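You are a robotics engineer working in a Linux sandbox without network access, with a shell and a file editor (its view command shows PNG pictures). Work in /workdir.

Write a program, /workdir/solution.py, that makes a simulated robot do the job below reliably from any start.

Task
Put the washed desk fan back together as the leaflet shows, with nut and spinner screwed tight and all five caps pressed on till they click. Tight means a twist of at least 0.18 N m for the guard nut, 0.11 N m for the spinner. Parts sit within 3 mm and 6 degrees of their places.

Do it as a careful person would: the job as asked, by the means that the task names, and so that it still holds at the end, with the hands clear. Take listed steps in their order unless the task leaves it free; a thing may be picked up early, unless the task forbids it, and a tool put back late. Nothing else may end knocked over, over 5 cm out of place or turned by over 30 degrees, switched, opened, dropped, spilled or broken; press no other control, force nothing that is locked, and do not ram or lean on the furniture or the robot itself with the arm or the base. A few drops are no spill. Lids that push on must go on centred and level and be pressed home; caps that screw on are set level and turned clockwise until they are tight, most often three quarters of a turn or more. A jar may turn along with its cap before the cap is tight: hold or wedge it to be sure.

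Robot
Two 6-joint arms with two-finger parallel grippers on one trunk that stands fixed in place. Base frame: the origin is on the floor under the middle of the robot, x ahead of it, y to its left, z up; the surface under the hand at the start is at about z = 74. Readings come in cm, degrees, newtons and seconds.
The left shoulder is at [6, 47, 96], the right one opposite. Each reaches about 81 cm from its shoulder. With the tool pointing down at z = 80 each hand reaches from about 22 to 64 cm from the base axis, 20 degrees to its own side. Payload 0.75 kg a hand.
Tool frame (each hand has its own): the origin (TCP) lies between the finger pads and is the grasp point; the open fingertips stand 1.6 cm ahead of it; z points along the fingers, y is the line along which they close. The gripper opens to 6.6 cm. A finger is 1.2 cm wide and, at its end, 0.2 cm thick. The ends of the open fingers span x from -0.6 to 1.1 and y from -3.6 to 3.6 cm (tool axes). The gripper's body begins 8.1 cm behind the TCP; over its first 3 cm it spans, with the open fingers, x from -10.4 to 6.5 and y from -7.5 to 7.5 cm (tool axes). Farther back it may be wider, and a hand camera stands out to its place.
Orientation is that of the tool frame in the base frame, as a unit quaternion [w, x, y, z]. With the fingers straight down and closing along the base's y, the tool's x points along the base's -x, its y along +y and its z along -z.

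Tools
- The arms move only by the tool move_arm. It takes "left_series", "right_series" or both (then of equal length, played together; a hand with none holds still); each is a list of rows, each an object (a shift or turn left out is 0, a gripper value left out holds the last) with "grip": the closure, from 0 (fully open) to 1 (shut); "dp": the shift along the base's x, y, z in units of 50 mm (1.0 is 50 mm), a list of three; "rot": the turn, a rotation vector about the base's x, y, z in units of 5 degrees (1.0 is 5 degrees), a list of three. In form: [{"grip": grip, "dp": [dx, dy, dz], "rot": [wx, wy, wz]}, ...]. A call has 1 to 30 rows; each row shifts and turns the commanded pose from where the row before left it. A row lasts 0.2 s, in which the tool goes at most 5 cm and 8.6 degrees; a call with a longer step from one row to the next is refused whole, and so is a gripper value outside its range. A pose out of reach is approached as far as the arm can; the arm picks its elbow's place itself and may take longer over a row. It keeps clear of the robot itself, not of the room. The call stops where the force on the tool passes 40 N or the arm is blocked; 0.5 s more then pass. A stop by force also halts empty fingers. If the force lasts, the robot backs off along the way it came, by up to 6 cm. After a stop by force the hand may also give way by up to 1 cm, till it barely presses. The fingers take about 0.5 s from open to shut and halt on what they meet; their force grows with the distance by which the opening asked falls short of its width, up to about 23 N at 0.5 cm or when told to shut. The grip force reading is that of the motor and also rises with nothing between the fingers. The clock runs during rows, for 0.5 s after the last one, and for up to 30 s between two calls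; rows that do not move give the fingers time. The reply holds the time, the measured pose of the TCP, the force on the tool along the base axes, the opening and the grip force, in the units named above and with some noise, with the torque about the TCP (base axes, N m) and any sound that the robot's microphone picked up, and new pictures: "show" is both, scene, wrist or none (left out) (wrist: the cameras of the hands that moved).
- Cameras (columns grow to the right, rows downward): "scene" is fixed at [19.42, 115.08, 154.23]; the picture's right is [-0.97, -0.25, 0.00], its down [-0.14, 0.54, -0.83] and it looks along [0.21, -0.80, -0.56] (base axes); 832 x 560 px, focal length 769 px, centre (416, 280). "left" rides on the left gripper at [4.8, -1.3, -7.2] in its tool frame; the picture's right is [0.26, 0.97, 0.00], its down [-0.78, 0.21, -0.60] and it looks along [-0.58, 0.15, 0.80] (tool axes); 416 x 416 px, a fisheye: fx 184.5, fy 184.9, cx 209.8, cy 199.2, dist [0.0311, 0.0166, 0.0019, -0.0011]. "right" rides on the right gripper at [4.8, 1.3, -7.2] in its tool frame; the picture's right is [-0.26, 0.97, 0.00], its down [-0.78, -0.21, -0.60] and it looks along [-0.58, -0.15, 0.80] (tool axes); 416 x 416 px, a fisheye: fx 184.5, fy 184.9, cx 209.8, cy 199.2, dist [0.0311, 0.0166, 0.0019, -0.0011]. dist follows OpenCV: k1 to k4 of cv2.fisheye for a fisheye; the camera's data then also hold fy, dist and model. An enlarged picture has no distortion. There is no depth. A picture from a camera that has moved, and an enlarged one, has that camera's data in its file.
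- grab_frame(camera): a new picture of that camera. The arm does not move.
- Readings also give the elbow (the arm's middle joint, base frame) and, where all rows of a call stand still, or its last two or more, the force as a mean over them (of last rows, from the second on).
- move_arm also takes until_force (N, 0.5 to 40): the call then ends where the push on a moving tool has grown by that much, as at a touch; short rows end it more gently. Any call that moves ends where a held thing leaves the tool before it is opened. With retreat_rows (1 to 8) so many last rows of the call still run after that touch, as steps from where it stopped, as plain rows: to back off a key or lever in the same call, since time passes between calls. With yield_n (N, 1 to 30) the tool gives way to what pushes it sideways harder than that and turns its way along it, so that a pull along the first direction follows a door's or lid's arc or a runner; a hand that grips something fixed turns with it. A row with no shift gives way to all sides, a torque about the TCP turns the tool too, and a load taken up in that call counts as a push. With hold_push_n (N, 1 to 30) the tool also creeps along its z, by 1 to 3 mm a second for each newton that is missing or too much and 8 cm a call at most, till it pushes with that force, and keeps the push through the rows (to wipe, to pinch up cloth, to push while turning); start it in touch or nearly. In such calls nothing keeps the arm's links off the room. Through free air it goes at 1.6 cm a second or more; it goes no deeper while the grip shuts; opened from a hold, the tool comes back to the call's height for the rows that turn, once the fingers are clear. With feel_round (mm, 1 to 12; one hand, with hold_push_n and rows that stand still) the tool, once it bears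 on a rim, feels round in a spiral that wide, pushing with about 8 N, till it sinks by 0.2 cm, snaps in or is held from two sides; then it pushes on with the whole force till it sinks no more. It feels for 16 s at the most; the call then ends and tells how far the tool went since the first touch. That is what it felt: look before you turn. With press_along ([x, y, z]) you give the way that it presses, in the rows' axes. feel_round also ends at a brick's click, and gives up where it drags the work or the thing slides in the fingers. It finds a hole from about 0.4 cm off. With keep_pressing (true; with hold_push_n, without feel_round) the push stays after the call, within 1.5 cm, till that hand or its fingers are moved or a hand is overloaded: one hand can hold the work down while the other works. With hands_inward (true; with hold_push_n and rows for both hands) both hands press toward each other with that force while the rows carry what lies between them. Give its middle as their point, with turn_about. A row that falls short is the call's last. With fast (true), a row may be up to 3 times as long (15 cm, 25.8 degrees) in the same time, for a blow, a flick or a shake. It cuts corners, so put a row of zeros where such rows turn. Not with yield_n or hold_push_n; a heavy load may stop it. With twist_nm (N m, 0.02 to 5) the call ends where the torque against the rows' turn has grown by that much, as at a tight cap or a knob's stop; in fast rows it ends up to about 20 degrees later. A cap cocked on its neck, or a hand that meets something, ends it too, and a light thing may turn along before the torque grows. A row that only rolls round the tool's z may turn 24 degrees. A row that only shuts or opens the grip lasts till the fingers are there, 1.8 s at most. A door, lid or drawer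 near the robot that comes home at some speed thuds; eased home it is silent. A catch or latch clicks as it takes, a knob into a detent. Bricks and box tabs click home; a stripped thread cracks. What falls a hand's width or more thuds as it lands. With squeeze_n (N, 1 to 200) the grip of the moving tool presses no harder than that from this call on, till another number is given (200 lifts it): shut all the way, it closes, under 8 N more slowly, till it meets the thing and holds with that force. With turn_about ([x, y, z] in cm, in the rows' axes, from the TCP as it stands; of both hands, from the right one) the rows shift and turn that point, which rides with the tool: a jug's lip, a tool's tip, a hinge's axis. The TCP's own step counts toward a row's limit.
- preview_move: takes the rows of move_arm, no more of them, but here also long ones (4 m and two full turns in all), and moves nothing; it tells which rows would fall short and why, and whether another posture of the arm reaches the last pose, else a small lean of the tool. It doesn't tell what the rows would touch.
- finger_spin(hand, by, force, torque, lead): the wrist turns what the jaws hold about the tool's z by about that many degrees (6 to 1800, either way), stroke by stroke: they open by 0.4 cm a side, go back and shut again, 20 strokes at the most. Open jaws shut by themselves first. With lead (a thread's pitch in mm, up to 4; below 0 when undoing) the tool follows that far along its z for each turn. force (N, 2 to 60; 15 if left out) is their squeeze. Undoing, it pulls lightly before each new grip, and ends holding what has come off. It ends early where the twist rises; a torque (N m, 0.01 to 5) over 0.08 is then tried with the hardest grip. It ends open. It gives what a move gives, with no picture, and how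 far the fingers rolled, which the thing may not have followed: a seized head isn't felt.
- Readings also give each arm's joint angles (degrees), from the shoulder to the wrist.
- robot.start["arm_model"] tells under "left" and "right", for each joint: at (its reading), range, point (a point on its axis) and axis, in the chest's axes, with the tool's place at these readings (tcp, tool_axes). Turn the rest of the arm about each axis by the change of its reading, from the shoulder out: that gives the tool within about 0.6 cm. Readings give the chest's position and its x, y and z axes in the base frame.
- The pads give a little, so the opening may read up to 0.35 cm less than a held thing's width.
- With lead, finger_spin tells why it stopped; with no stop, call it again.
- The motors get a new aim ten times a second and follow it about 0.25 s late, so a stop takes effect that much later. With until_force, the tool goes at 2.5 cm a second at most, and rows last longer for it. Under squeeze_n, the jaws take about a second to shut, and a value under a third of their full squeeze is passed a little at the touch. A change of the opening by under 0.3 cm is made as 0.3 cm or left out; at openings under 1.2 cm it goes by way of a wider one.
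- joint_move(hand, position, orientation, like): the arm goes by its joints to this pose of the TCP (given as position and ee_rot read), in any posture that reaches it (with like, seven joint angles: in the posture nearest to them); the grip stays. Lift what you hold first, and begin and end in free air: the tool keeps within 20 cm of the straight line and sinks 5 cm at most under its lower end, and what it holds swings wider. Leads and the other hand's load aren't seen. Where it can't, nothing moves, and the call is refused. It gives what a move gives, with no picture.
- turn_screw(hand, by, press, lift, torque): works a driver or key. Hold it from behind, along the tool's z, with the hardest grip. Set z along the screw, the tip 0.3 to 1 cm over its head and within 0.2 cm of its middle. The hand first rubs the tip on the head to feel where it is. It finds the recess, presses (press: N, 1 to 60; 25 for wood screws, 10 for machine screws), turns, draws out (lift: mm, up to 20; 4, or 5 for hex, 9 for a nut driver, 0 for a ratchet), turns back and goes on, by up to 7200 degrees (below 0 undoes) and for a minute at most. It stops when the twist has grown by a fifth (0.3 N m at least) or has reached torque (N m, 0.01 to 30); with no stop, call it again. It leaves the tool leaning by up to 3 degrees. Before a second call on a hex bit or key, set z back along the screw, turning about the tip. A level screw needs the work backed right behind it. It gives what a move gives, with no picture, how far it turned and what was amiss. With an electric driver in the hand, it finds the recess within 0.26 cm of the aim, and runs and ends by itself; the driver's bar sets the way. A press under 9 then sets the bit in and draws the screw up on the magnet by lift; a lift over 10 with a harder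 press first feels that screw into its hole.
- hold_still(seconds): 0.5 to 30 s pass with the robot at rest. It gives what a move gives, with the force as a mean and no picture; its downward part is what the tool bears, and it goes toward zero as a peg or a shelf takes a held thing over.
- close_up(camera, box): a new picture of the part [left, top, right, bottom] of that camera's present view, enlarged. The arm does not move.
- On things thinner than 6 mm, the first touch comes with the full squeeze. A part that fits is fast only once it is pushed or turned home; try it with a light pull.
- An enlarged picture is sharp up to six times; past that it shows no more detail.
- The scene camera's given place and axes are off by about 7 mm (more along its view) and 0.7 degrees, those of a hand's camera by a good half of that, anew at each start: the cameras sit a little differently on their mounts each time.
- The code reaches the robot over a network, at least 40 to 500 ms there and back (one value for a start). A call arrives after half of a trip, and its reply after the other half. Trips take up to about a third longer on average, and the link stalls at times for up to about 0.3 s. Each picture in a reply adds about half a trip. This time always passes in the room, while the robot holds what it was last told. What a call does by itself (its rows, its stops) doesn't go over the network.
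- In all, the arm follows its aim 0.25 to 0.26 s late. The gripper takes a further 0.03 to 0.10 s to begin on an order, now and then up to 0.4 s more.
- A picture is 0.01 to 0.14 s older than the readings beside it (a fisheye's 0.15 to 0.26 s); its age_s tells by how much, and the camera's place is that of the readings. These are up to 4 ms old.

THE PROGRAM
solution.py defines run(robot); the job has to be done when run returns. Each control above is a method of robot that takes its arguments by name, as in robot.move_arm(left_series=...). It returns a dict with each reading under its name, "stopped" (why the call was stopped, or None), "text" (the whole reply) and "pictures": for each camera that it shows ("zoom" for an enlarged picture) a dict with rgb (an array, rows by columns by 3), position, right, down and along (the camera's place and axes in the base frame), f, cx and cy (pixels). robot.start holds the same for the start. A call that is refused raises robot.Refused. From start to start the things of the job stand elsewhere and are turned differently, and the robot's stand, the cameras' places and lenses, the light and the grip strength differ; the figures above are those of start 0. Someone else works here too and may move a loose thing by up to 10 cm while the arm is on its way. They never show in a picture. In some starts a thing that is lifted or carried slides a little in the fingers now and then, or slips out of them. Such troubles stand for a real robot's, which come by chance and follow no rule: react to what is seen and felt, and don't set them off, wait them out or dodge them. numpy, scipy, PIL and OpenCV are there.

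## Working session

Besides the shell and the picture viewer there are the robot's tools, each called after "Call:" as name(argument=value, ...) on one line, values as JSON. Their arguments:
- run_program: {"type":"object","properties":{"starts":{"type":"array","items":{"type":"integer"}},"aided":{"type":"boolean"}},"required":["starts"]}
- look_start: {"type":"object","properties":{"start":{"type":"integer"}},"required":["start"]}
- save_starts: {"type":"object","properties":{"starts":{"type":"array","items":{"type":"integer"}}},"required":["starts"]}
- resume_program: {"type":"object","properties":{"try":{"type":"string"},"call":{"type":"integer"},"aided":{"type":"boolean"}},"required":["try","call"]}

Start 0 reads:
time_s: 0.0
left_position: [30.79, 17.46, 106.94]
left_ee_rot: [-0.004, 0.002, 1.0, 0.006]
left_force: [-0.8, 0.0, 0.2]
left_wrist_torque: [-0.02, 0.0, -0.04]
left_opening: 6.6
left_finger_force: 0.0
left_joint angles: [50.1, 5.7, 0.0, 81.1, 0.0, 94.0, 49.8]
left_elbow: [11.71, 40.18, 125.29]
right_position: [33.77, -9.72, 98.34]
right_ee_rot: [-0.005, -0.003, 1.0, -0.005]
right_force: [-0.1, -0.3, 1.0]
right_wrist_torque: [0.03, 0.01, 0.01]
right_opening: 6.6
right_finger_force: 0.0
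right_joint angles: [53.3, 22.4, 0.0, 73.7, 0.1, 84.8, 53.0]
right_elbow: [16.09, -33.41, 121.49]
chest position: [-0.01, 0.0, 96.0]
chest axes: [[1.0, 0.0, 0.0], [0.0, 1.0, 0.0], [0.0, 0.0, 1.0]]
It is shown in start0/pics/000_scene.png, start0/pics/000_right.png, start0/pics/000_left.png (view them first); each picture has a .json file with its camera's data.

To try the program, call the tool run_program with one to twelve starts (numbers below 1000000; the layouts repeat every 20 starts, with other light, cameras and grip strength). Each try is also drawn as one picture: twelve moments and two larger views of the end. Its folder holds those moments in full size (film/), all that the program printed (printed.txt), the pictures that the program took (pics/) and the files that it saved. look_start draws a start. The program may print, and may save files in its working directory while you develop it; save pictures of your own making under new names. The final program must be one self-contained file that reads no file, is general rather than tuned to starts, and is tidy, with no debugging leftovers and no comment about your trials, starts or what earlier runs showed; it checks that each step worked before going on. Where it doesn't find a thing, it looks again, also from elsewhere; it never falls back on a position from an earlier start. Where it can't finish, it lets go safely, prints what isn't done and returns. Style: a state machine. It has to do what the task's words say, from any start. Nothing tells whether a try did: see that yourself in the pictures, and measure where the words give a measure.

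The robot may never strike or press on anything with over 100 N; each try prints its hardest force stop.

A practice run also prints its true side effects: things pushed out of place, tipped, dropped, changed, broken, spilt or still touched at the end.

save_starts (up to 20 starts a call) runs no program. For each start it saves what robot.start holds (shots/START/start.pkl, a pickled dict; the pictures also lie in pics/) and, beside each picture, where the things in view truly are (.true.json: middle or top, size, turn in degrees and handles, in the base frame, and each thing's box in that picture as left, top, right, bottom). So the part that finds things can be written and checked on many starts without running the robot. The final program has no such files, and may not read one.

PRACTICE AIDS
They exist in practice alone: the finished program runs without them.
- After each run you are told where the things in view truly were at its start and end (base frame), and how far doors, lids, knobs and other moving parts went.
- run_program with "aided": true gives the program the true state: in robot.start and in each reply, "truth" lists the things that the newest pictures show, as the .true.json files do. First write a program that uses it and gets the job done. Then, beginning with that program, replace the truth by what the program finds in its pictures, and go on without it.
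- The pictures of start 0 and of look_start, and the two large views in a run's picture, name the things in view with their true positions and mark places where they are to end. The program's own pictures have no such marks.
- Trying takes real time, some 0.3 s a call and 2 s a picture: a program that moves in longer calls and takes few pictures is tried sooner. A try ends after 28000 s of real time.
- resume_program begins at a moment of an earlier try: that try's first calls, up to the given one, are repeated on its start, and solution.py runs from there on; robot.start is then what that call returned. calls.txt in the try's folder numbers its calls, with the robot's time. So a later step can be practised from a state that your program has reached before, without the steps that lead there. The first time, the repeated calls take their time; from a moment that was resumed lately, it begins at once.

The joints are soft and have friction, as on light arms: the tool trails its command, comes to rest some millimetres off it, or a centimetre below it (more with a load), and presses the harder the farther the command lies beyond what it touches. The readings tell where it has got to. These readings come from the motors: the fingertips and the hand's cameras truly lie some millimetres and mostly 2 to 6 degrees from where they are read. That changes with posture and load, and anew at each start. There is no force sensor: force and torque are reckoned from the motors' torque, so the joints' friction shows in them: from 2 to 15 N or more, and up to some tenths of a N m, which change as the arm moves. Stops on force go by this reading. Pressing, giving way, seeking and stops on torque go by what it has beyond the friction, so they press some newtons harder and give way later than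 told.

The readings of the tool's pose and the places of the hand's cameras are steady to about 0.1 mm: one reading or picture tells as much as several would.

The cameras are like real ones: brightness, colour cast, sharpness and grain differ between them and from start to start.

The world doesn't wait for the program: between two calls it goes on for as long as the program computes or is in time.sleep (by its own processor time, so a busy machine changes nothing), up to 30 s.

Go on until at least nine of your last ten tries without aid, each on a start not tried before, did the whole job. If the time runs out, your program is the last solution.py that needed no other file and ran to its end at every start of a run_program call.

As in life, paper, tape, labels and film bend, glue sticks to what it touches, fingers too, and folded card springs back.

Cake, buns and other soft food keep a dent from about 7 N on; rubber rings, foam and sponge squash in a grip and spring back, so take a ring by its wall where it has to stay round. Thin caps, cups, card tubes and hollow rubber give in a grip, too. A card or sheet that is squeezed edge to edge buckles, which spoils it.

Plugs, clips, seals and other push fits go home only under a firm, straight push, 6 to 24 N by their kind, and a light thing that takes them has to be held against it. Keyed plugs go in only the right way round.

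```bash
cd /workdir && ls -laR . | head -50 && cat start0/pics/*.json && nproc && free -g && python3 -V && pip list 2>/dev/null
```

```text
.:
total 16
drwxr-xr-x  4 agent agent 4096 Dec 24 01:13 .
drwxr-xr-x 22 root  root  4096 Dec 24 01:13 ..
drwxr-xr-x  2 agent agent 4096 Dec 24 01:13 pics
drwxr-xr-x  3 agent agent 4096 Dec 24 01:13 start0

./pics:
total 8
drwxr-xr-x 2 agent agent 4096 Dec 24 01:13 .
drwxr-xr-x 4 agent agent 4096 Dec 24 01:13 ..

./start0:
total 12
drwxr-xr-x 3 agent agent 4096 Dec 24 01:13 .
drwxr-xr-x 4 agent agent 4096 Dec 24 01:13 ..
drwxr-xr-x 2 agent agent 4096 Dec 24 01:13 pics

./start0/pics:
total 1160
drwxr-xr-x 2 agent agent   4096 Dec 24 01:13 .
drwxr-xr-x 3 agent agent   4096 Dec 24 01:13 ..
-rw-r--r-- 1 agent agent    271 Jan  1  1970 000_left.json
-rw-r--r-- 1 agent agent 255640 Jan  1  1970 000_left.png
-rw-r--r-- 1 agent agent    273 Jan  1  1970 000_right.json
-rw-r--r-- 1 agent agent 251562 Jan  1  1970 000_right.png
-rw-r--r-- 1 agent agent    197 Jan  1  1970 000_scene.json
-rw-r--r-- 1 agent agent 654662 Jan  1  1970 000_scene.png
{"position": [26.03, 16.09, 114.16], "right": [-0.2541, 0.9671, 0.0135], "down": [0.781, 0.1969, 0.5927], "along": [0.5705, 0.1612, -0.8053], "f": 184.5, "cx": 209.8, "cy": 199.2, "fy": 184.9, "dist": [0.0311, 0.0166, 0.0019, -0.0011], "model": "fisheye", "age_s": 0.157}{"position": [28.98, -8.31, 105.61], "right": [0.2509, 0.9679, -0.0123], "down": [0.7825, -0.1954, 0.5912], "along": [0.5699, -0.158, -0.8064], "f": 184.5, "cx": 209.8, "cy": 199.2, "fy": 184.9, "dist": [0.0311, 0.0166, 0.0019, -0.0011], "model": "fisheye", "age_s": 0.199}{"position": [19.42, 115.08, 154.23], "right": [-0.9687, -0.2481, 0.0], "down": [-0.139, 0.5427, -0.8283], "along": [0.2055, -0.8024, -0.5602], "f": 769.3, "cx": 416.0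, "cy": 280.0, "age_s": 0.095}2
               total        used        free      shared  buff/cache   available
Mem:               3           0           3           0           0           3
Swap:              0           0           0
Python 3.13.15
```

View /workdir/start0/pics/000_scene.png

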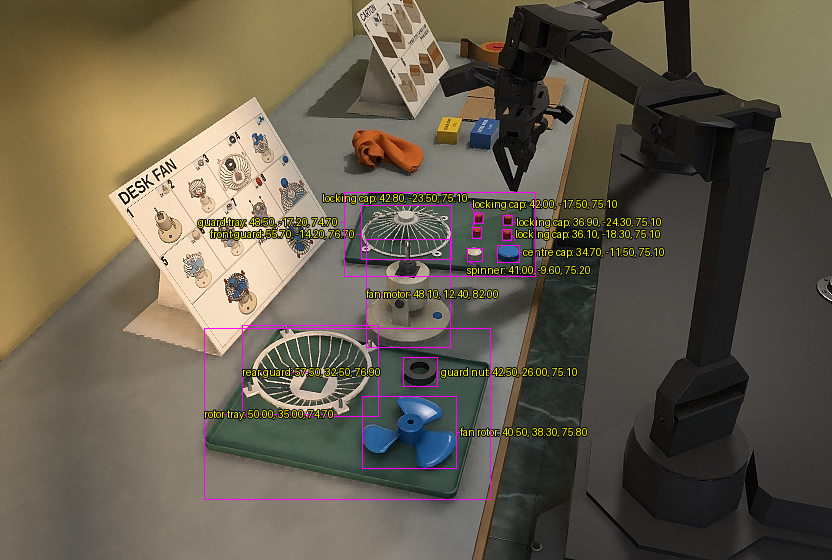

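View /workdir/start0/pics/000_right.png

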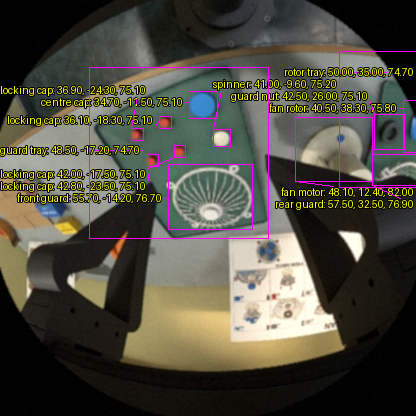

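View /workdir/start0/pics/000_left.png

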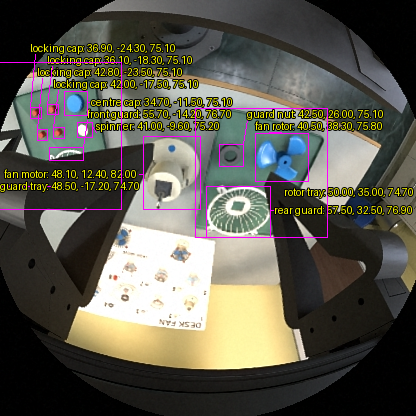

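Call:
save_starts(starts=[0,1,2,3,4,5,6,7,8,9,10,11,12,13,14,15,16,17,18,19])

```text
shots/0: start.pkl, pics/000_scene.true.json, pics/000_right.true.json, pics/000_left.true.json
shots/1: start.pkl, pics/000_scene.true.json, pics/000_right.true.json, pics/000_left.true.json
shots/2: start.pkl, pics/000_scene.true.json, pics/000_right.true.json, pics/000_left.true.json
shots/3: start.pkl, pics/000_scene.true.json, pics/000_right.true.json, pics/000_left.true.json
shots/4: start.pkl, pics/000_scene.true.json, pics/000_right.true.json, pics/000_left.true.json
shots/5: start.pkl, pics/000_scene.true.json, pics/000_right.true.json, pics/000_left.true.json
shots/6: start.pkl, pics/000_scene.true.json, pics/000_right.true.json, pics/000_left.true.json
shots/7: start.pkl, pics/000_scene.true.json, pics/000_right.true.json, pics/000_left.true.json
shots/8: start.pkl, pics/000_scene.true.json, pics/000_right.true.json, pics/000_left.true.json
shots/9: start.pkl, pics/000_scene.true.json, pics/000_right.true.json, pics/000_left.true.json
shots/10: start.pkl, pics/000_scene.true.json, pics/000_right.true.json, pics/000_left.true.json
shots/11: start.pkl, pics/000_scene.true.json, pics/000_right.true.json, pics/000_left.true.json
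shots/12: start.pkl, pics/000_scene.true.json, pics/000_right.true.json, pics/000_left.true.json
shots/13: start.pkl, pics/000_scene.true.json, pics/000_right.true.json, pics/000_left.true.json
shots/14: start.pkl, pics/000_scene.true.json, pics/000_right.true.json, pics/000_left.true.json
shots/15: start.pkl, pics/000_scene.true.json, pics/000_right.true.json, pics/000_left.true.json
shots/16: start.pkl, pics/000_scene.true.json, pics/000_right.true.json, pics/000_left.true.json
shots/17: start.pkl, pics/000_scene.true.json, pics/000_right.true.json, pics/000_left.true.json
shots/18: start.pkl, pics/000_scene.true.json, pics/000_right.true.json, pics/000_left.true.json
shots/19: start.pkl, pics/000_scene.true.json, pics/000_right.true.json, pics/000_left.true.json
```

```bash
cd /workdir && cat > solution.py <<'EOF'
import numpy as np, pickle
from PIL import Image
def run(robot):
    print({k:v for k,v in robot.start.items() if k not in ('pictures',)})
    boxes={'leaf':[100,90,330,360],'leafA':[110,150,220,270],'leafB':[190,100,300,220],'leafC':[150,220,270,340],'leafD':[230,160,330,280],
      'motor':[350,230,470,350],'rear':[235,315,385,425],'nut':[390,345,450,400],'rotor':[355,385,465,475],'front':[350,190,460,270],'caps':[455,200,530,270],'neck':[380,235,435,290]}
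    for n,b in boxes.items():
        r=robot.close_up(camera='scene',box=b)
        p=r['pictures']['zoom']
        print(n,p['rgb'].shape,{k:v for k,v in p.items() if k!='rgb'})
        Image.fromarray(p['rgb']).save('z_'+n+'.png')
    print(r['text'])
    print([m for m in dir(robot) if not m.startswith('_')])
EOF
```

```text
(no output)
```

Call:
run_program(starts=[0], aided=true)

```text
start 0: the program ran to its end; ended at 6 s after 12 calls; force stops 0; side effects: none; picture: runs/002_start0/film.png
truly, at the start (base frame, cm): fan motor middle [48.1, 12.4, 82.0], turned -92.0 degrees; rear guard middle [57.5, 32.5, 76.9], turned -90.0 degrees; fan rotor middle [40.5, 38.3, 75.8], turned -90.0 degrees; front guard middle [55.7, -14.2, 76.7], turned -82.0 degrees; guard nut middle [42.5, 26.0, 75.1], turned -90.0 degrees; spinner middle [41.0, -9.6, 75.2], turned -82.0 degrees; centre cap middle [34.7, -11.5, 75.1], turned -82.0 degrees; locking cap middle [42.0, -17.5, 75.1], turned -82.0 degrees; locking cap middle [42.8, -23.5, 75.1], turned -82.0 degrees; locking cap middle [36.1, -18.3, 75.1], turned -82.0 degrees; locking cap middle [36.9, -24.3, 75.1], turned -82.0 degrees; guard tray middle [48.5, -17.2, 74.7], turned -82.0 degrees; rotor tray middle [50.0, 35.0, 74.7], turned -90.0 degrees
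truly, at the end (base frame, cm): fan motor middle [48.1, 12.4, 82.0], turned -92.0 degrees; rear guard middle [57.5, 32.5, 76.9], turned -90.0 degrees; fan rotor middle [40.5, 38.3, 75.8], turned -90.0 degrees; front guard middle [55.7, -14.2, 76.7], turned -82.0 degrees; guard nut middle [42.5, 26.0, 75.1], turned -90.0 degrees; spinner middle [41.0, -9.6, 75.2], turned -82.0 degrees; centre cap middle [34.7, -11.5, 75.1], turned -82.0 degrees; locking cap middle [42.0, -17.5, 75.1], turned -82.0 degrees; locking cap middle [42.8, -23.5, 75.1], turned -82.0 degrees; locking cap middle [36.1, -18.3, 75.1], turned -82.0 degrees; locking cap middle [36.9, -24.3, 75.1], turned -82.0 degrees; guard tray middle [48.5, -17.2, 74.7], turned -82.0 degrees; rotor tray middle [50.0, 35.0, 74.7], turned -90.0 degrees
array([-0.139 ,  0.5427, -0.8283]), 'along': array([ 0.2055, -0.8024, -0.5602]), 'f': 3590.0, 'cx': 1214.0, 'cy': 840.0, 'age_s': 0.052}
leafC (560, 832, 3) {'position': array([ 19.42, 115.08, 154.23]), 'right': array([-0.9687, -0.2481,  0.    ]), 'down': array([-0.139 ,  0.5427, -0.8283]), 'along': array([ 0.2055, -0.8024, -0.5602]), 'f': 3590.0, 'cx': 1377.3, 'cy': 280.0, 'age_s': 0.095}
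leafD (560, 832, 3) {'position': array([ 19.42, 115.08, 154.23]), 'right': array([-0.9687, -0.2481,  0.    ]), 'down': array([-0.139 ,  0.5427, -0.8283]), 'along': array([ 0.2055, -0.8024, -0.5602]), 'f': 3590.0, 'cx': 1050.7, 'cy': 560.0, 'age_s': 0.11}
motor (560, 832, 3) {'position': array([ 19.42, 115.08, 154.23]), 'right': array([-0.9687, -0.2481,  0.    ]), 'down': array([-0.139 ,  0.5427, -0.8283]), 'along': array([ 0.2055, -0.8024, -0.5602]), 'f': 3590.0, 'cx': 444.0, 'cy': 233.3, 'age_s': 0.102}
rear (560, 832, 3) {'position': array([ 19.42, 115.08, 154.23]), 'right': array([-0.9687, -0.2481,  0.    ]), 'down': array([-0.139 ,  0.5427, -0.8283]), 'along': array([ 0.2055, -0.8024, -0.5602]), 'f': 3916.4, 'cx': 955.6, 'cy': -178.2, 'age_s': 0.088}
nut (560, 832, 3) {'position': array([ 19.42, 115.08, 154.23]), 'right': array([-0.9687, -0.2481,  0.    ]), 'down': array([-0.139 ,  0.5427, -0.8283]), 'along': array([ 0.2055, -0.8024, -0.5602]), 'f': 7832.8, 'cx': 375.3, 'cy': -661.8, 'age_s': 0.093}
rotor (560, 832, 3) {'position': array([ 19.42, 115.08, 154.23]), 'right': array([-0.9687, -0.2481,  0.    ]), 'down': array([-0.139 ,  0.5427, -0.8283]), 'along': array([ 0.2055, -0.8024, -0.5602]), 'f': 4786.7, 'cx': 453.3, 'cy': -653.3, 'age_s': 0.072}
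front (560, 832, 3) {'position': array([ 19.42, 115.08, 154.23]), 'right': array([-0.9687, -0.2481,  0.    ]), 'down': array([-0.139 ,  0.5427, -0.8283]), 'along': array([ 0.2055, -0.8024, -0.5602]), 'f': 5385.1, 'cx': 493.0, 'cy': 630.0, 'age_s': 0.077}
caps (560, 832, 3) {'position': array([ 19.42, 115.08, 154.23]), 'right': array([-0.9687, -0.2481,  0.    ]), 'down': array([-0.139 ,  0.5427, -0.8283]), 'along': array([ 0.2055, -0.8024, -0.5602]), 'f': 6154.3, 'cx': -196.0, 'cy': 640.0, 'age_s': 0.053}
neck (560, 832, 3) {'position': array([ 19.42, 115.08, 154.23]), 'right': array([-0.9687, -0.2481,  0.    ]), 'down': array([-0.139 ,  0.5427, -0.8283]), 'along': array([ 0.2055, -0.8024, -0.5602]), 'f': 7832.8, 'cx': 502.5, 'cy': 458.2, 'age_s': 0.088}
10.18 times; it has an f, cx and cy of its own
['Refused', 'start']
```

```bash
cd /workdir && ls -R runs | head -80; cat runs/002_start0/printed.txt | head -c 9000; cat shots/0/pics/000_scene.true.json
```

```text
runs:
002_start0

runs/002_start0:
calls.txt
film
film.png
pics
printed.txt
solution.py
z_caps.png
z_front.png
z_leaf.png
z_leafA.png
z_leafB.png
z_leafC.png
z_leafD.png
z_motor.png
z_neck.png
z_nut.png
z_rear.png
z_rotor.png

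runs/002_start0/film:
00_0s.png
01_0s.png
02_0s.png
03_5s.png
04_5s.png
05_5s.png
06_5s.png
07_5s.png
08_5s.png
09_6s.png
10_6s.png
11_6s.png

runs/002_start0/pics:
000_left.json
000_left.png
000_right.json
000_right.png
000_scene.json
000_scene.png
001_zoom.json
001_zoom.png
002_zoom.json
002_zoom.png
003_zoom.json
003_zoom.png
004_zoom.json
004_zoom.png
005_zoom.json
005_zoom.png
006_zoom.json
006_zoom.png
007_zoom.json
007_zoom.png
008_zoom.json
008_zoom.png
009_zoom.json
009_zoom.png
010_zoom.json
010_zoom.png
011_zoom.json
011_zoom.png
013_zoom.json
013_zoom.png
{'stopped': None, 'text': 'time_s: 0.0\nleft_position: [30.79, 17.46, 106.94]\nleft_ee_rot: [-0.004, 0.002, 1.0, 0.006]\nleft_force: [-0.8, 0.0, 0.2]\nleft_wrist_torque: [-0.02, 0.0, -0.04]\nleft_opening: 6.6\nleft_finger_force: 0.0\nleft_joint angles: [50.1, 5.7, 0.0, 81.1, 0.0, 94.0, 49.8]\nleft_elbow: [11.71, 40.18, 125.29]\nright_position: [33.77, -9.72, 98.34]\nright_ee_rot: [-0.005, -0.003, 1.0, -0.005]\nright_force: [-0.1, -0.3, 1.0]\nright_wrist_torque: [0.03, 0.01, 0.01]\nright_opening: 6.6\nright_finger_force: 0.0\nright_joint angles: [53.3, 22.4, 0.0, 73.7, 0.1, 84.8, 53.0]\nright_elbow: [16.09, -33.41, 121.49]\nchest position: [-0.01, 0.0, 96.0]\nchest axes: [[1.0, 0.0, 0.0], [0.0, 1.0, 0.0], [0.0, 0.0, 1.0]]', 'time_s': 0.0, 'left_position': [30.79, 17.46, 106.94], 'left_ee_rot': [-0.004, 0.002, 1.0, 0.006], 'left_force': [-0.8, 0.0, 0.2], 'left_wrist_torque': [-0.02, 0.0, -0.04], 'left_opening': 6.6, 'left_finger_force': 0.0, 'left_joint angles': [50.1, 5.7, 0.0, 81.1, 0.0, 94.0, 49.8], 'left_elbow': [11.71, 40.18, 125.29], 'right_position': [33.77, -9.72, 98.34], 'right_ee_rot': [-0.005, -0.003, 1.0, -0.005], 'right_force': [-0.1, -0.3, 1.0], 'right_wrist_torque': [0.03, 0.01, 0.01], 'right_opening':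 6.6, 'right_finger_force': 0.0, 'right_joint angles': [53.3, 22.4, 0.0, 73.7, 0.1, 84.8, 53.0], 'right_elbow': [16.09, -33.41, 121.49], 'chest position': [-0.01, 0.0, 96.0], 'chest axes': [[1.0, 0.0, 0.0], [0.0, 1.0, 0.0], [0.0, 0.0, 1.0]], 'truth': [{'name': 'fan motor', 'centre': [48.1, 12.4, 82.0], 'size': [14.4, 14.4, 16.0], 'yaw': -92.0, 'tilt': 0, 'foot_top_z': [74.0, 90.0]}, {'name': 'rear guard', 'centre': [57.5, 32.5, 76.9], 'size': [17.8, 17.8, 5.0], 'yaw': -90.0, 'tilt': 0, 'foot_top_z': [74.4, 79.4]}, {'name': 'fan rotor', 'centre': [40.5, 38.3, 75.8], 'size': [12.5, 13.4, 2.8], 'yaw': -90.0, 'tilt': 0, 'foot_top_z': [74.4, 77.2]}, {'name': 'front guard', 'centre': [55.7, -14.2, 76.7], 'size': [17.8, 17.8, 4.7], 'yaw': -82.0, 'tilt': 0, 'foot_top_z': [74.4, 79.1]}, {'name': 'guard nut', 'centre': [42.5, 26.0, 75.1], 'size': [5.2, 5.2, 1.4], 'yaw': -90.0, 'tilt': 0, 'foot_top_z': [74.4, 75.7]}, {'name': 'spinner', 'centre': [41.0, -9.6, 75.2], 'size': [2.8, 2.8, 1.6], 'yaw': -82.0, 'tilt': 0, 'foot_top_z': [74.4, 76.0]}, {'name': 'centre cap', 'centre': [34.7, -11.5, 75.1], 'size': [4.2, 4.2, 1.4], 'yaw': -82.0, 'tilt': 0, 'foot_top_z': [74.4, 75.7]}, {'name': 'locking cap', 'centre': [42.0, -17.5, 75.1], 'size': [1.7, 1.7, 1.5], 'yaw': -82.0, 'tilt': 0, 'foot_top_z': [74.4, 75.9]}, {'name': 'locking cap', 'centre': [42.8, -23.5, 75.1], 'size': [1.7, 1.7, 1.5], 'yaw': -82.0, 'tilt': 0, 'foot_top_z': [74.4, 75.9]}, {'name': 'locking cap', 'centre': [36.1, -18.3, 75.1], 'size': [1.7, 1.7, 1.5], 'yaw': -82.0, 'tilt': 0, 'foot_top_z': [74.4, 75.9]}, {'name': 'locking cap', 'centre': [36.9, -24.3, 75.1], 'size': [1.7, 1.7, 1.5], 'yaw': -82.0, 'tilt': 0, 'foot_top_z': [74.4, 75.9]}, {'name': 'guard tray', 'centre': [48.5, -17.2, 74.7], 'size': [27.0, 36.0, 1.4], 'yaw':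 -82.0, 'tilt': 0, 'foot_top_z': [74.0, 75.4]}, {'name': 'rotor tray', 'centre': [50.0, 35.0, 74.7], 'size': [27.0, 36.0, 1.4], 'yaw': -90.0, 'tilt': 0, 'foot_top_z': [74.0, 75.4]}], 'arm_model': {'left': {'at': [50.05, 5.7, 0.0, 81.15, -0.01, 94.0, 49.84], 'range': [[-175.0, 175.0], [-104.0, 70.0], [0.0, 0.0], [2.0, 178.0], [-175.0, 175.0], [-105.0, 126.0], [-175.0, 175.0]], 'point': [[6.0, 47.0, -4.8], [6.0, 47.0, 0.0], [6.0, 47.0, 0.0], [11.72, 40.17, 29.26], [24.54, 24.86, 30.36], [30.95, 17.21, 30.91], [30.85, 17.33, 20.44]], 'axis': [[0.0, 0.0, -1.0], [0.7666, 0.6421, 0.0], [0.0, 0.0, 0.0], [0.7666, 0.6421, 0.0], [-0.6411, 0.7655, -0.055], [0.7666, 0.6421, 0.0001], [0.0094, -0.0114, 0.9999]], 'slides': [False, False, False, False, False, False, False], 'tcp': [30.77, 17.44, 10.94], 'tool_axes': [[-1.0, 0.0028, 0.0087], [0.0029, 0.9999, 0.0114], [-0.0086, 0.0114, -0.9999]]}, 'right': {'at': [53.29, 22.42, 0.0, 73.66, 0.11, 84.78, 52.98], 'range': [[-175.0, 175.0], [-104.0, 70.0], [0.0, 0.0], [2.0, 178.0], [-175.0, 175.0], [-105.0, 126.0], [-175.0, 175.0]], 'point': [[6.0, -47.0, -4.81], [6.0, -47.0, 0.0], [6.0, -47.0, 0.0], [16.13, -33.41, 25.46], [28.02, -17.47, 23.34], [33.96, -9.5, 22.28], [33.85, -9.61, 11.81]], 'axis': [[0.0, 0.0, 1.0], [-0.8017, 0.5977, 0.0], [0.0, 0.0, 0.0], [-0.8017, 0.5977, 0.0], [0.5944, 0.7972, -0.1059], [-0.8016, 0.5979, 0.0019], [-0.0105, -0.0109, -0.9999]], 'slides': [False, False, False, False, False, False, False], 'tcp': [33.76, -9.72, 2.31], 'tool_axes': [[-0.9999, -0.0044, 0.0097], [-0.0045, 0.9999, -0.0108], [-0.0097, -0.0109, -0.9999]]}}}
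leaf (560, 832, 3) {'position': array([ 19.42, 115.08, 154.23]), 'right': array([-0.9687, -0.2481,  0.    ]), 'down': array([-0.139 ,  0.5427, -0.8283]), 'along': array([ 0.2055, -0.8024, -0.5602]), 'f': 1595.6, 'cx': 832.9, 'cy': 394.1, 'age_s': 0.061}
leafA (560, 832, 3) {'position': array([ 19.42, 115.08, 154.23]), 'right': array([-0.9687, -0.2481,  0.    ]), 'down': array([-0.139 ,  0.5427, -0.8283]), 'along': array([ 0.2055, -0.8024, -0.5602]), 'f': 3590.0, 'cx': 1587.3, 'cy': 606.7, 'age_s': 0.114}
leafB (560, 832, 3) {'position': array([ 19.42, 115.08, 154.23]), 'right': array([-0.9687, -0.2481,  0.    ]), 'down': array([-0.139 ,  0.5427, -0.8283]), 'along': array([ 0.2055, -0.8024, -0.5602]), 'f': 3590.0, 'cx': 1214.0, 'cy': 840.0, 'age_s': 0.052}
leafC (560, 832, 3) {'position': array([ 19.42, 115.08, 154.23]), 'right': array([-0.9687, -0.2481,  0.    ]), 'down': array([-0.139 ,  0.5427, -0.8283]), 'along': array([ 0.2055, -0.8024, -0.5602]), 'f': 3590.0, 'cx': 1377.3, 'cy': 280.0, 'age_s': 0.095}
leafD (560, 832, 3) {'position': array([ 19.42, 115.08, 154.23]), 'right': array([-0.9687, -0.2481,  0.    ]), 'down': array([-0.139 ,  0.5427, -0.8283]), 'along': array([ 0.2055, -0.8024, -0.5602]), 'f': 3590.0, 'cx': 1050.7, 'cy': 560.0, 'age_s': 0.11}
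motor (560, 832, 3) {'position': array([ 19.42, 115.08, 154.23]), 'right': array([-0.9687, -0.2481,  0.    ]), 'down': array([-0.139 ,  0.5427, -0.8283]), 'along': array([ 0.2055, -0.8024, -0.5602]), 'f': 3590.0, 'cx': 444.0, 'cy': 233.3, 'age_s': 0.102}
rear (560, 832, 3) {'position': array([ 19.42, 115.08, 154.23]), 'right': array([-0.9687, -0.2481,  0.    ]), 'down': array([-0.139 ,  0.5427, -0.8283]), 'along': array([ 0.2055, -0.8024, -0.5602]), 'f': 3916.4, 'cx': 955.6, 'cy': -178.2, 'age_s': 0.088}
nut (560, 832, 3) {'position': array([ 19.42, 115.08, 154.23]), 'right': array([-0.9687, -0.2481,  0.    ]), 'down': array([-0.139 ,  0.5427, -0.8283]), 'along': array([ 0.2055, -0.8024, -0.5602]), 'f': 7832.8, 'cx': 375.3, 'cy': -661.8, 'age_s': 0.093}
rotor (560, 832, 3) {'position': array([ 19.42, 115.08, 154.23]), 'right': array([-0.9687, -0.2481,  0.    ]), 'down': array([-0.139 ,  0.5427, -0.8283]), 'along': array([ 0.2055, -0.8024, -0.5602]), 'f': 4786.7, 'cx': 453.3, 'cy': -653.3, 'age_s': 0.072}
front (560, 832, 3) {'position': array([ 19.42, 115.08, 154.23]), 'right': array([-0.9687, -0.2481,  0.    ]), 'down': array([-0.139 ,  0.5427, -0.8283]), 'along': array([ 0.2055, -0.8024, -0.5602]), 'f': 5385.1, 'cx': 493.0, 'cy': 630.0, 'age_s': 0.077}
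caps (560, 832, 3) {'position': array([ 19.42, 115.08, 154.23]), 'right': array([-0.9687, -0.2481,  0.    ]), 'down': array([-0.139 ,  0.5427, -0.8283]), 'along': array([ 0.2055, -0.8024, -0.5602]), 'f': 6154.3, 'cx': -196.0, 'cy': 640.0, 'age_s': 0.053}
neck (560, 832, 3) {'position': array([ 19.42, 115.08, 154.23]), 'right': array([-0.9687, -0.2481,  0.    ]), 'down': array([-0.139 ,  0.5427, -0.8283]), 'along': array([ 0.2055, -0.8024, -0.5602]), 'f': 7832.8, 'cx': 502.5, 'cy': 458.2, 'age_s': 0.088}
10.18 times; it has an f, cx and cy of its own
['Refused', 'start']
{"time_s": 0.0, "things": [{"name": "fan motor", "centre": [48.1, 12.4, 82.0], "size": [14.4, 14.4, 16.0], "yaw": -92.0, "tilt": 0, "foot_top_z": [74.0, 90.0], "box": [366, 239, 450, 347]}, {"name": "rear guard", "centre": [57.5, 32.5, 76.9], "size": [17.8, 17.8, 5.0], "yaw": -90.0, "tilt": 0, "foot_top_z": [74.4, 79.4], "box": [242, 325, 378, 416]}, {"name": "fan rotor", "centre": [40.5, 38.3, 75.8], "size": [12.5, 13.4, 2.8], "yaw": -90.0, "tilt": 0, "foot_top_z": [74.4, 77.2], "box": [362, 396, 456, 468]}, {"name": "front guard", "centre": [55.7, -14.2, 76.7], "size": [17.8, 17.8, 4.7], "yaw": -82.0, "tilt": 0, "foot_top_z": [74.4, 79.1], "box": [361, 205, 451, 259]}, {"name": "guard nut", "centre": [42.5, 26.0, 75.1], "size": [5.2, 5.2, 1.4], "yaw": -90.0, "tilt": 0, "foot_top_z": [74.4, 75.7], "box": [403, 357, 437, 386]}, {"name": "spinner", "centre": [41.0, -9.6, 75.2], "size": [2.8, 2.8, 1.6], "yaw": -82.0, "tilt": 0, "foot_top_z": [74.4, 76.0], "box": [467, 248, 482, 261]}, {"name": "centre cap", "centre": [34.7, -11.5, 75.1], "size": [4.2, 4.2, 1.4], "yaw": -82.0, "tilt": 0, "foot_top_z": [74.4, 75.7], "box": [497, 245, 519, 262]}, {"name": "locking cap", "centre": [42.0, -17.5, 75.1], "size": [1.7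, 1.7, 1.5], "yaw": -82.0, "tilt": 0, "foot_top_z": [74.4, 75.9], "box": [472, 227, 481, 238]}, {"name": "locking cap", "centre": [42.8, -23.5, 75.1], "size": [1.7, 1.7, 1.5], "yaw": -82.0, "tilt": 0, "foot_top_z": [74.4, 75.9], "box": [474, 213, 483, 223]}, {"name": "locking cap", "centre": [36.1, -18.3, 75.1], "size": [1.7, 1.7, 1.5], "yaw": -82.0, "tilt": 0, "foot_top_z": [74.4, 75.9], "box": [502, 229, 511, 240]}, {"name": "locking cap", "centre": [36.9, -24.3, 75.1], "size": [1.7, 1.7, 1.5], "yaw": -82.0, "tilt": 0, "foot_top_z": [74.4, 75.9], "box": [503, 215, 512, 225]}, {"name": "guard tray", "centre": [48.5, -17.2, 74.7], "size": [27.0, 36.0, 1.4], "yaw": -82.0, "tilt": 0, "foot_top_z": [74.0, 75.4], "box": [344, 192, 535, 276]}, {"name": "rotor tray", "centre": [50.0, 35.0, 74.7], "size": [27.0, 36.0, 1.4], "yaw": -90.0, "tilt": 0, "foot_top_z": [74.0, 75.4], "box": [204, 328, 490, 499]}]}
```

View /workdir/runs/002_start0/z_leaf.png

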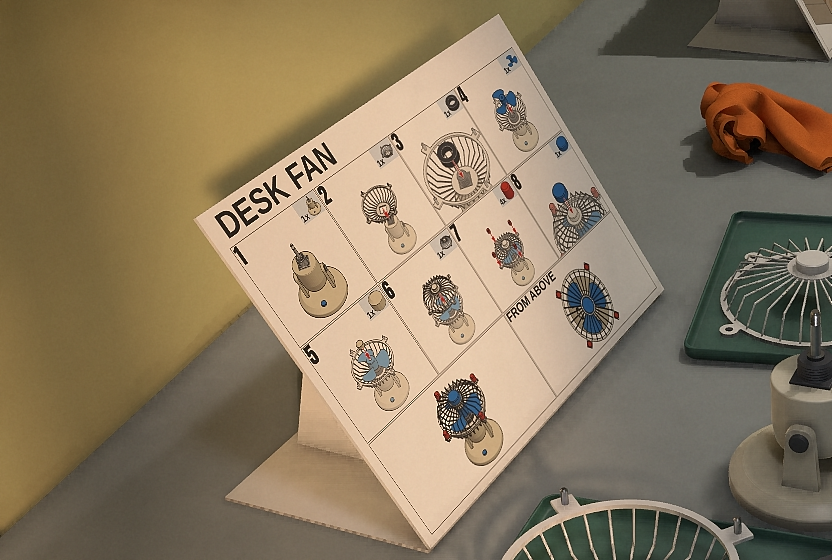

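View /workdir/runs/002_start0/z_motor.png

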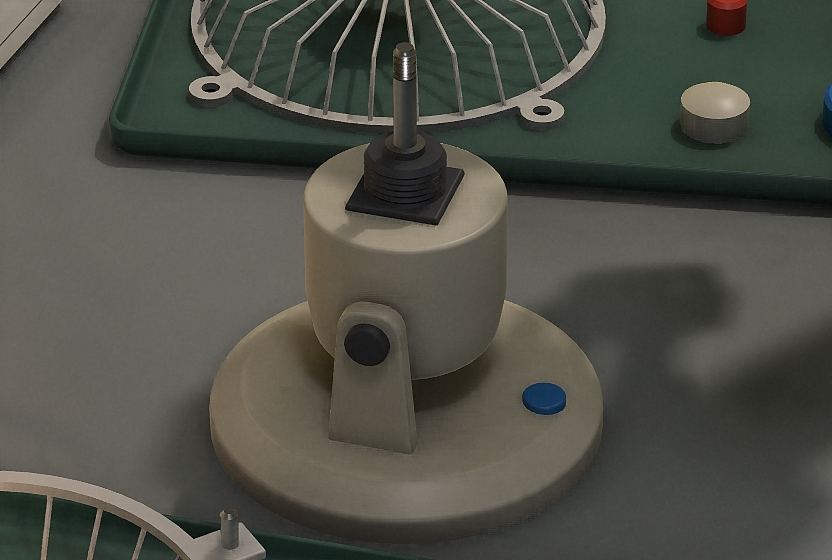

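View /workdir/runs/002_start0/z_rear.png

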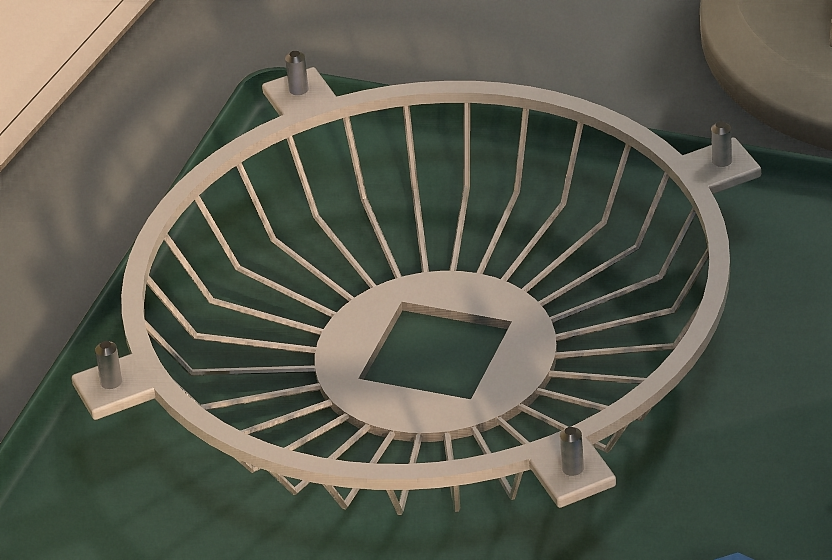

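View /workdir/runs/002_start0/z_front.png

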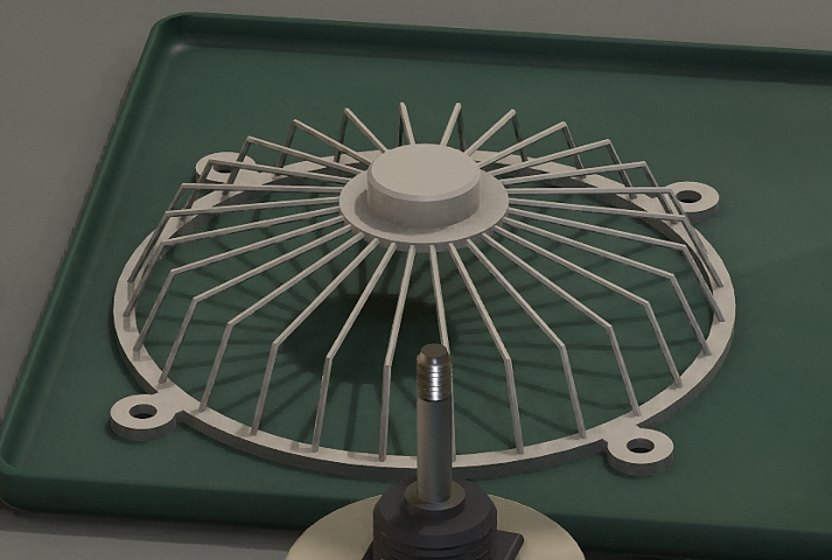

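View /workdir/runs/002_start0/z_caps.png

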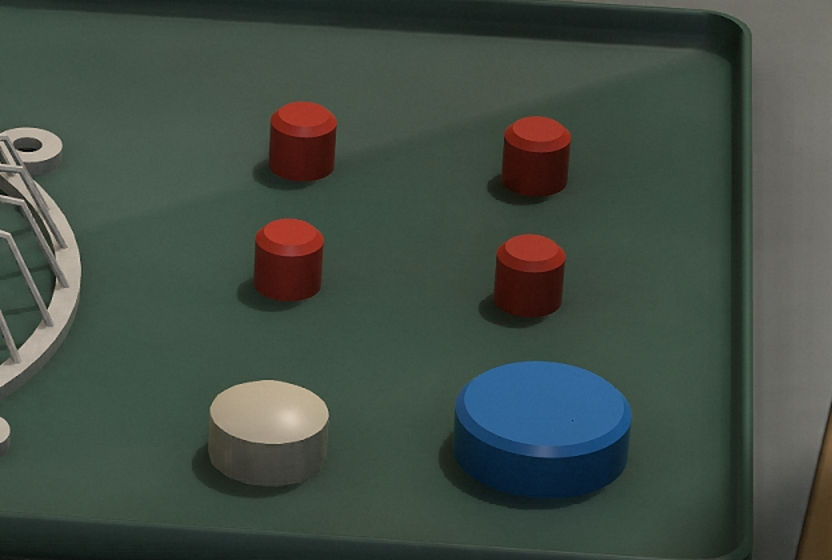

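View /workdir/runs/002_start0/z_rotor.png

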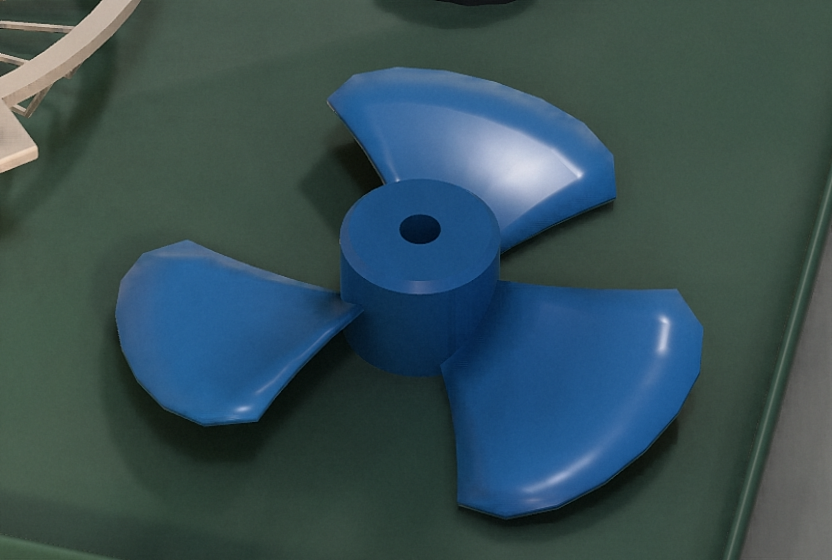

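View /workdir/runs/002_start0/z_leafA.png

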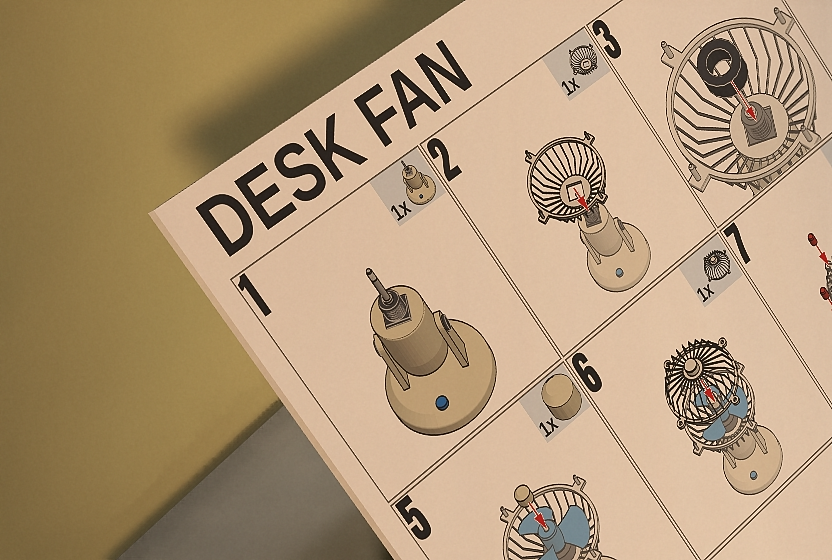

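View /workdir/runs/002_start0/z_leafB.png

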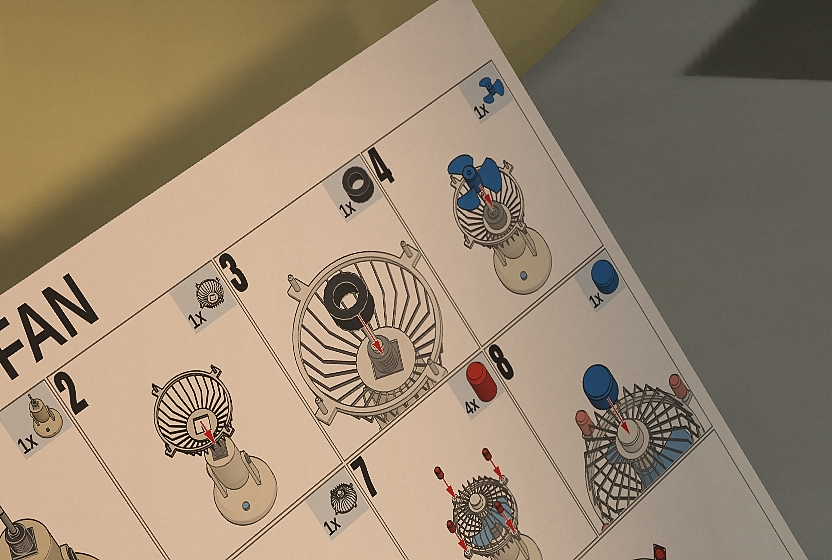

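View /workdir/runs/002_start0/z_leafC.png

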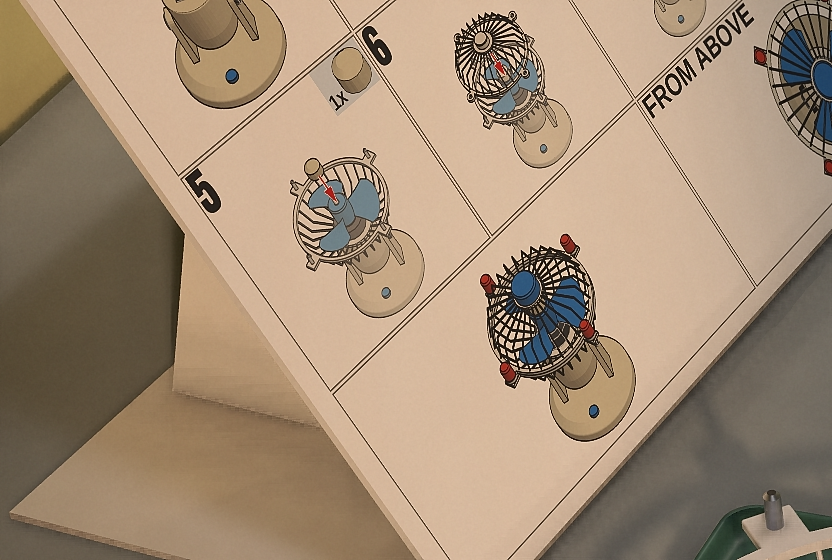

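View /workdir/runs/002_start0/z_nut.png

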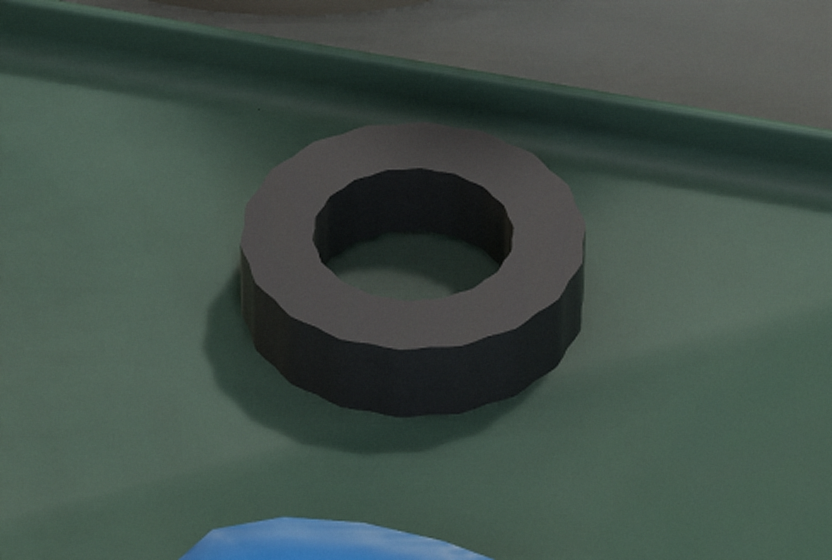

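```bash
cd /workdir && cat > /tmp/a.py <<'EOF'
import json,pickle,numpy as np
from PIL import Image
for s in range(20):
    t=json.load(open(f'shots/{s}/pics/000_scene.true.json'))['things']
    st=pickle.load(open(f'shots/{s}/start.pkl','rb'))
    p=st['pictures']['scene']
    print(s,'cam',p['position'],p['along'],p['f'],'L',st['left_position'],'R',st['right_position'],st['chest position'])
    print('    ',' | '.join(f"{x['name'].split()[0][:5]}{x['name'].split()[-1][:3]} {x['centre'][0]},{x['centre'][1]},{x['foot_top_z'][0]} {x['yaw']:.0f}" for x in t if x['name']!='locking cap'), len(t))
ims=[Image.open(f'shots/{s}/pics/000_scene.png').resize((416,280)) for s in range(20)]
W=Image.new('RGB',(416*4,280*5))
for i,im in enumerate(ims): W.paste(im,(416*(i%4),280*(i//4)))
W.save('/tmp/all.png')
EOF
python3 /tmp/a.py
```

```text
0 cam [ 19.42 115.08 154.23] [ 0.2055 -0.8024 -0.5602] 769.3 L [30.79, 17.46, 106.94] R [33.77, -9.72, 98.34] [-0.01, 0.0, 96.0]
     fanmot 48.1,12.4,74.0 -92 | reargua 57.5,32.5,74.4 -90 | fanrot 40.5,38.3,74.4 -90 | frontgua 55.7,-14.2,74.4 -82 | guardnut 42.5,26.0,74.4 -90 | spinnspi 41.0,-9.6,74.4 -82 | centrcap 34.7,-11.5,74.4 -82 | guardtra 48.5,-17.2,74.0 -82 | rotortra 50.0,35.0,74.0 -90 13
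1 cam [ 15.36 -76.97 112.62] [ 0.3402  0.8828 -0.3238] 769.3 L [38.48, 15.94, 98.29] R [37.66, -18.0, 100.75] [-0.02, 0.0, 96.01]
     fanmot 48.7,4.8,74.0 -97 | reargua 55.2,28.8,74.4 -89 | fanrot 38.1,34.2,74.4 -89 | frontgua 57.3,-19.8,74.4 -92 | guardnut 40.3,21.9,74.4 -89 | spinnspi 43.6,-12.7,74.4 -92 | centrcap 37.1,-13.5,74.4 -92 | guardtra 49.7,-21.5,74.0 -92 | rotortra 47.6,31.1,74.0 -89 13
2 cam [ 40.75 -64.35 158.78] [ 0.0713  0.5821 -0.81  ] 663.5 L [34.08, 8.92, 102.6] R [37.88, -26.28, 100.87] [0.01, -0.0, 96.0]
     fanmot 54.9,-3.3,74.0 -86 | reargua 59.4,18.9,74.4 -91 | fanrot 42.5,25.0,74.4 -91 | frontgua 62.4,-29.8,74.4 -88 | guardnut 44.3,12.6,74.4 -91 | spinnspi 48.1,-23.8,74.4 -88 | centrcap 41.7,-25.1,74.4 -88 | guardtra 55.0,-32.1,74.0 -88 | rotortra 51.9,21.5,74.0 -91 13
3 cam [ 29.71 -76.02 126.33] [ 0.1311  0.8749 -0.4661] 673.0 L [32.03, 15.0, 102.5] R [38.74, -15.36, 98.33] [-0.01, 0.0, 96.01]
     fanmot 48.4,4.6,74.0 -85 | reargua 55.9,29.3,74.4 -97 | fanrot 39.8,37.2,74.4 -97 | frontgua 56.7,-20.4,74.4 -92 | guardnut 40.2,24.7,74.4 -97 | spinnspi 42.9,-13.6,74.4 -92 | centrcap 36.4,-14.4,74.4 -92 | guardtra 49.2,-22.2,74.0 -92 | rotortra 48.8,32.7,74.0 -97 13
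4 cam [  26.15 -115.53  119.44] [ 0.1275  0.9574 -0.2592] 769.3 L [37.19, 18.96, 101.56] R [32.47, -13.66, 105.54] [0.0, 0.01, 96.0]
     fanmot 48.4,6.6,74.0 -93 | reargua 56.2,29.2,74.4 -87 | fanrot 38.9,34.2,74.4 -87 | frontgua 55.0,-20.0,74.4 -86 | guardnut 41.5,22.0,74.4 -87 | spinnspi 40.5,-14.6,74.4 -86 | centrcap 34.1,-16.1,74.4 -86 | rotortra 48.6,31.3,74.0 -87 | guardtra 47.6,-22.6,74.0 -86 13
5 cam [ 12.76 -80.45 115.94] [ 0.3574  0.8697 -0.3405] 696.5 L [28.28, 5.8, 106.47] R [42.13, -28.16, 101.19] [0.0, 0.01, 96.01]
     fanmot 47.7,0.9,74.0 -96 | reargua 57.9,23.1,74.4 -90 | fanrot 41.0,29.1,74.4 -90 | frontgua 56.1,-25.2,74.4 -89 | guardnut 42.9,16.8,74.4 -90 | spinnspi 42.1,-18.8,74.4 -89 | centrcap 35.6,-19.9,74.4 -89 | guardtra 48.7,-27.2,74.0 -89 | rotortra 50.5,25.7,74.0 -90 13
6 cam [-17.14 -44.2  151.87] [ 0.5008  0.4927 -0.7116] 711.0 L [35.05, 3.0, 98.19] R [42.1, -38.08, 104.64] [0.0, 0.0, 96.0]Traceback (most recent call last):
  File "/tmp/a.py", line 8, in <module>
    print('    ',' | '.join(f"{x['name'].split()[0][:5]}{x['name'].split()[-1][:3]} {x['centre'][0]},{x['centre'][1]},{x['foot_top_z'][0]} {x['yaw']:.0f}" for x in t if x['name']!='locking cap'), len(t))
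                 ~~~~~~~~~~^^^^^^^^^^^^^^^^^^^^^^^^^^^^^^^^^^^^^^^^^^^^^^^^^^^^^^^^^^^^^^^^^^^^^^^^^^^^^^^^^^^^^^^^^^^^^^^^^^^^^^^^^^^^^^^^^^^^^^^^^^^^^^^^^^^^^^^^^^^^^^^^^^^^^^^^^^^^^^^^^^^^^^^
  File "/tmp/a.py", line 8, in <genexpr>
    print('    ',' | '.join(f"{x['name'].split()[0][:5]}{x['name'].split()[-1][:3]} {x['centre'][0]},{x['centre'][1]},{x['foot_top_z'][0]} {x['yaw']:.0f}" for x in t if x['name']!='locking cap'), len(t))
                                                                                                                       ~^^^^^^^^^^^^^^
KeyError: 'foot_top_z'
```

View /tmp/all.png

```text
The path /tmp/all.png does not exist. Please provide a valid path.
```

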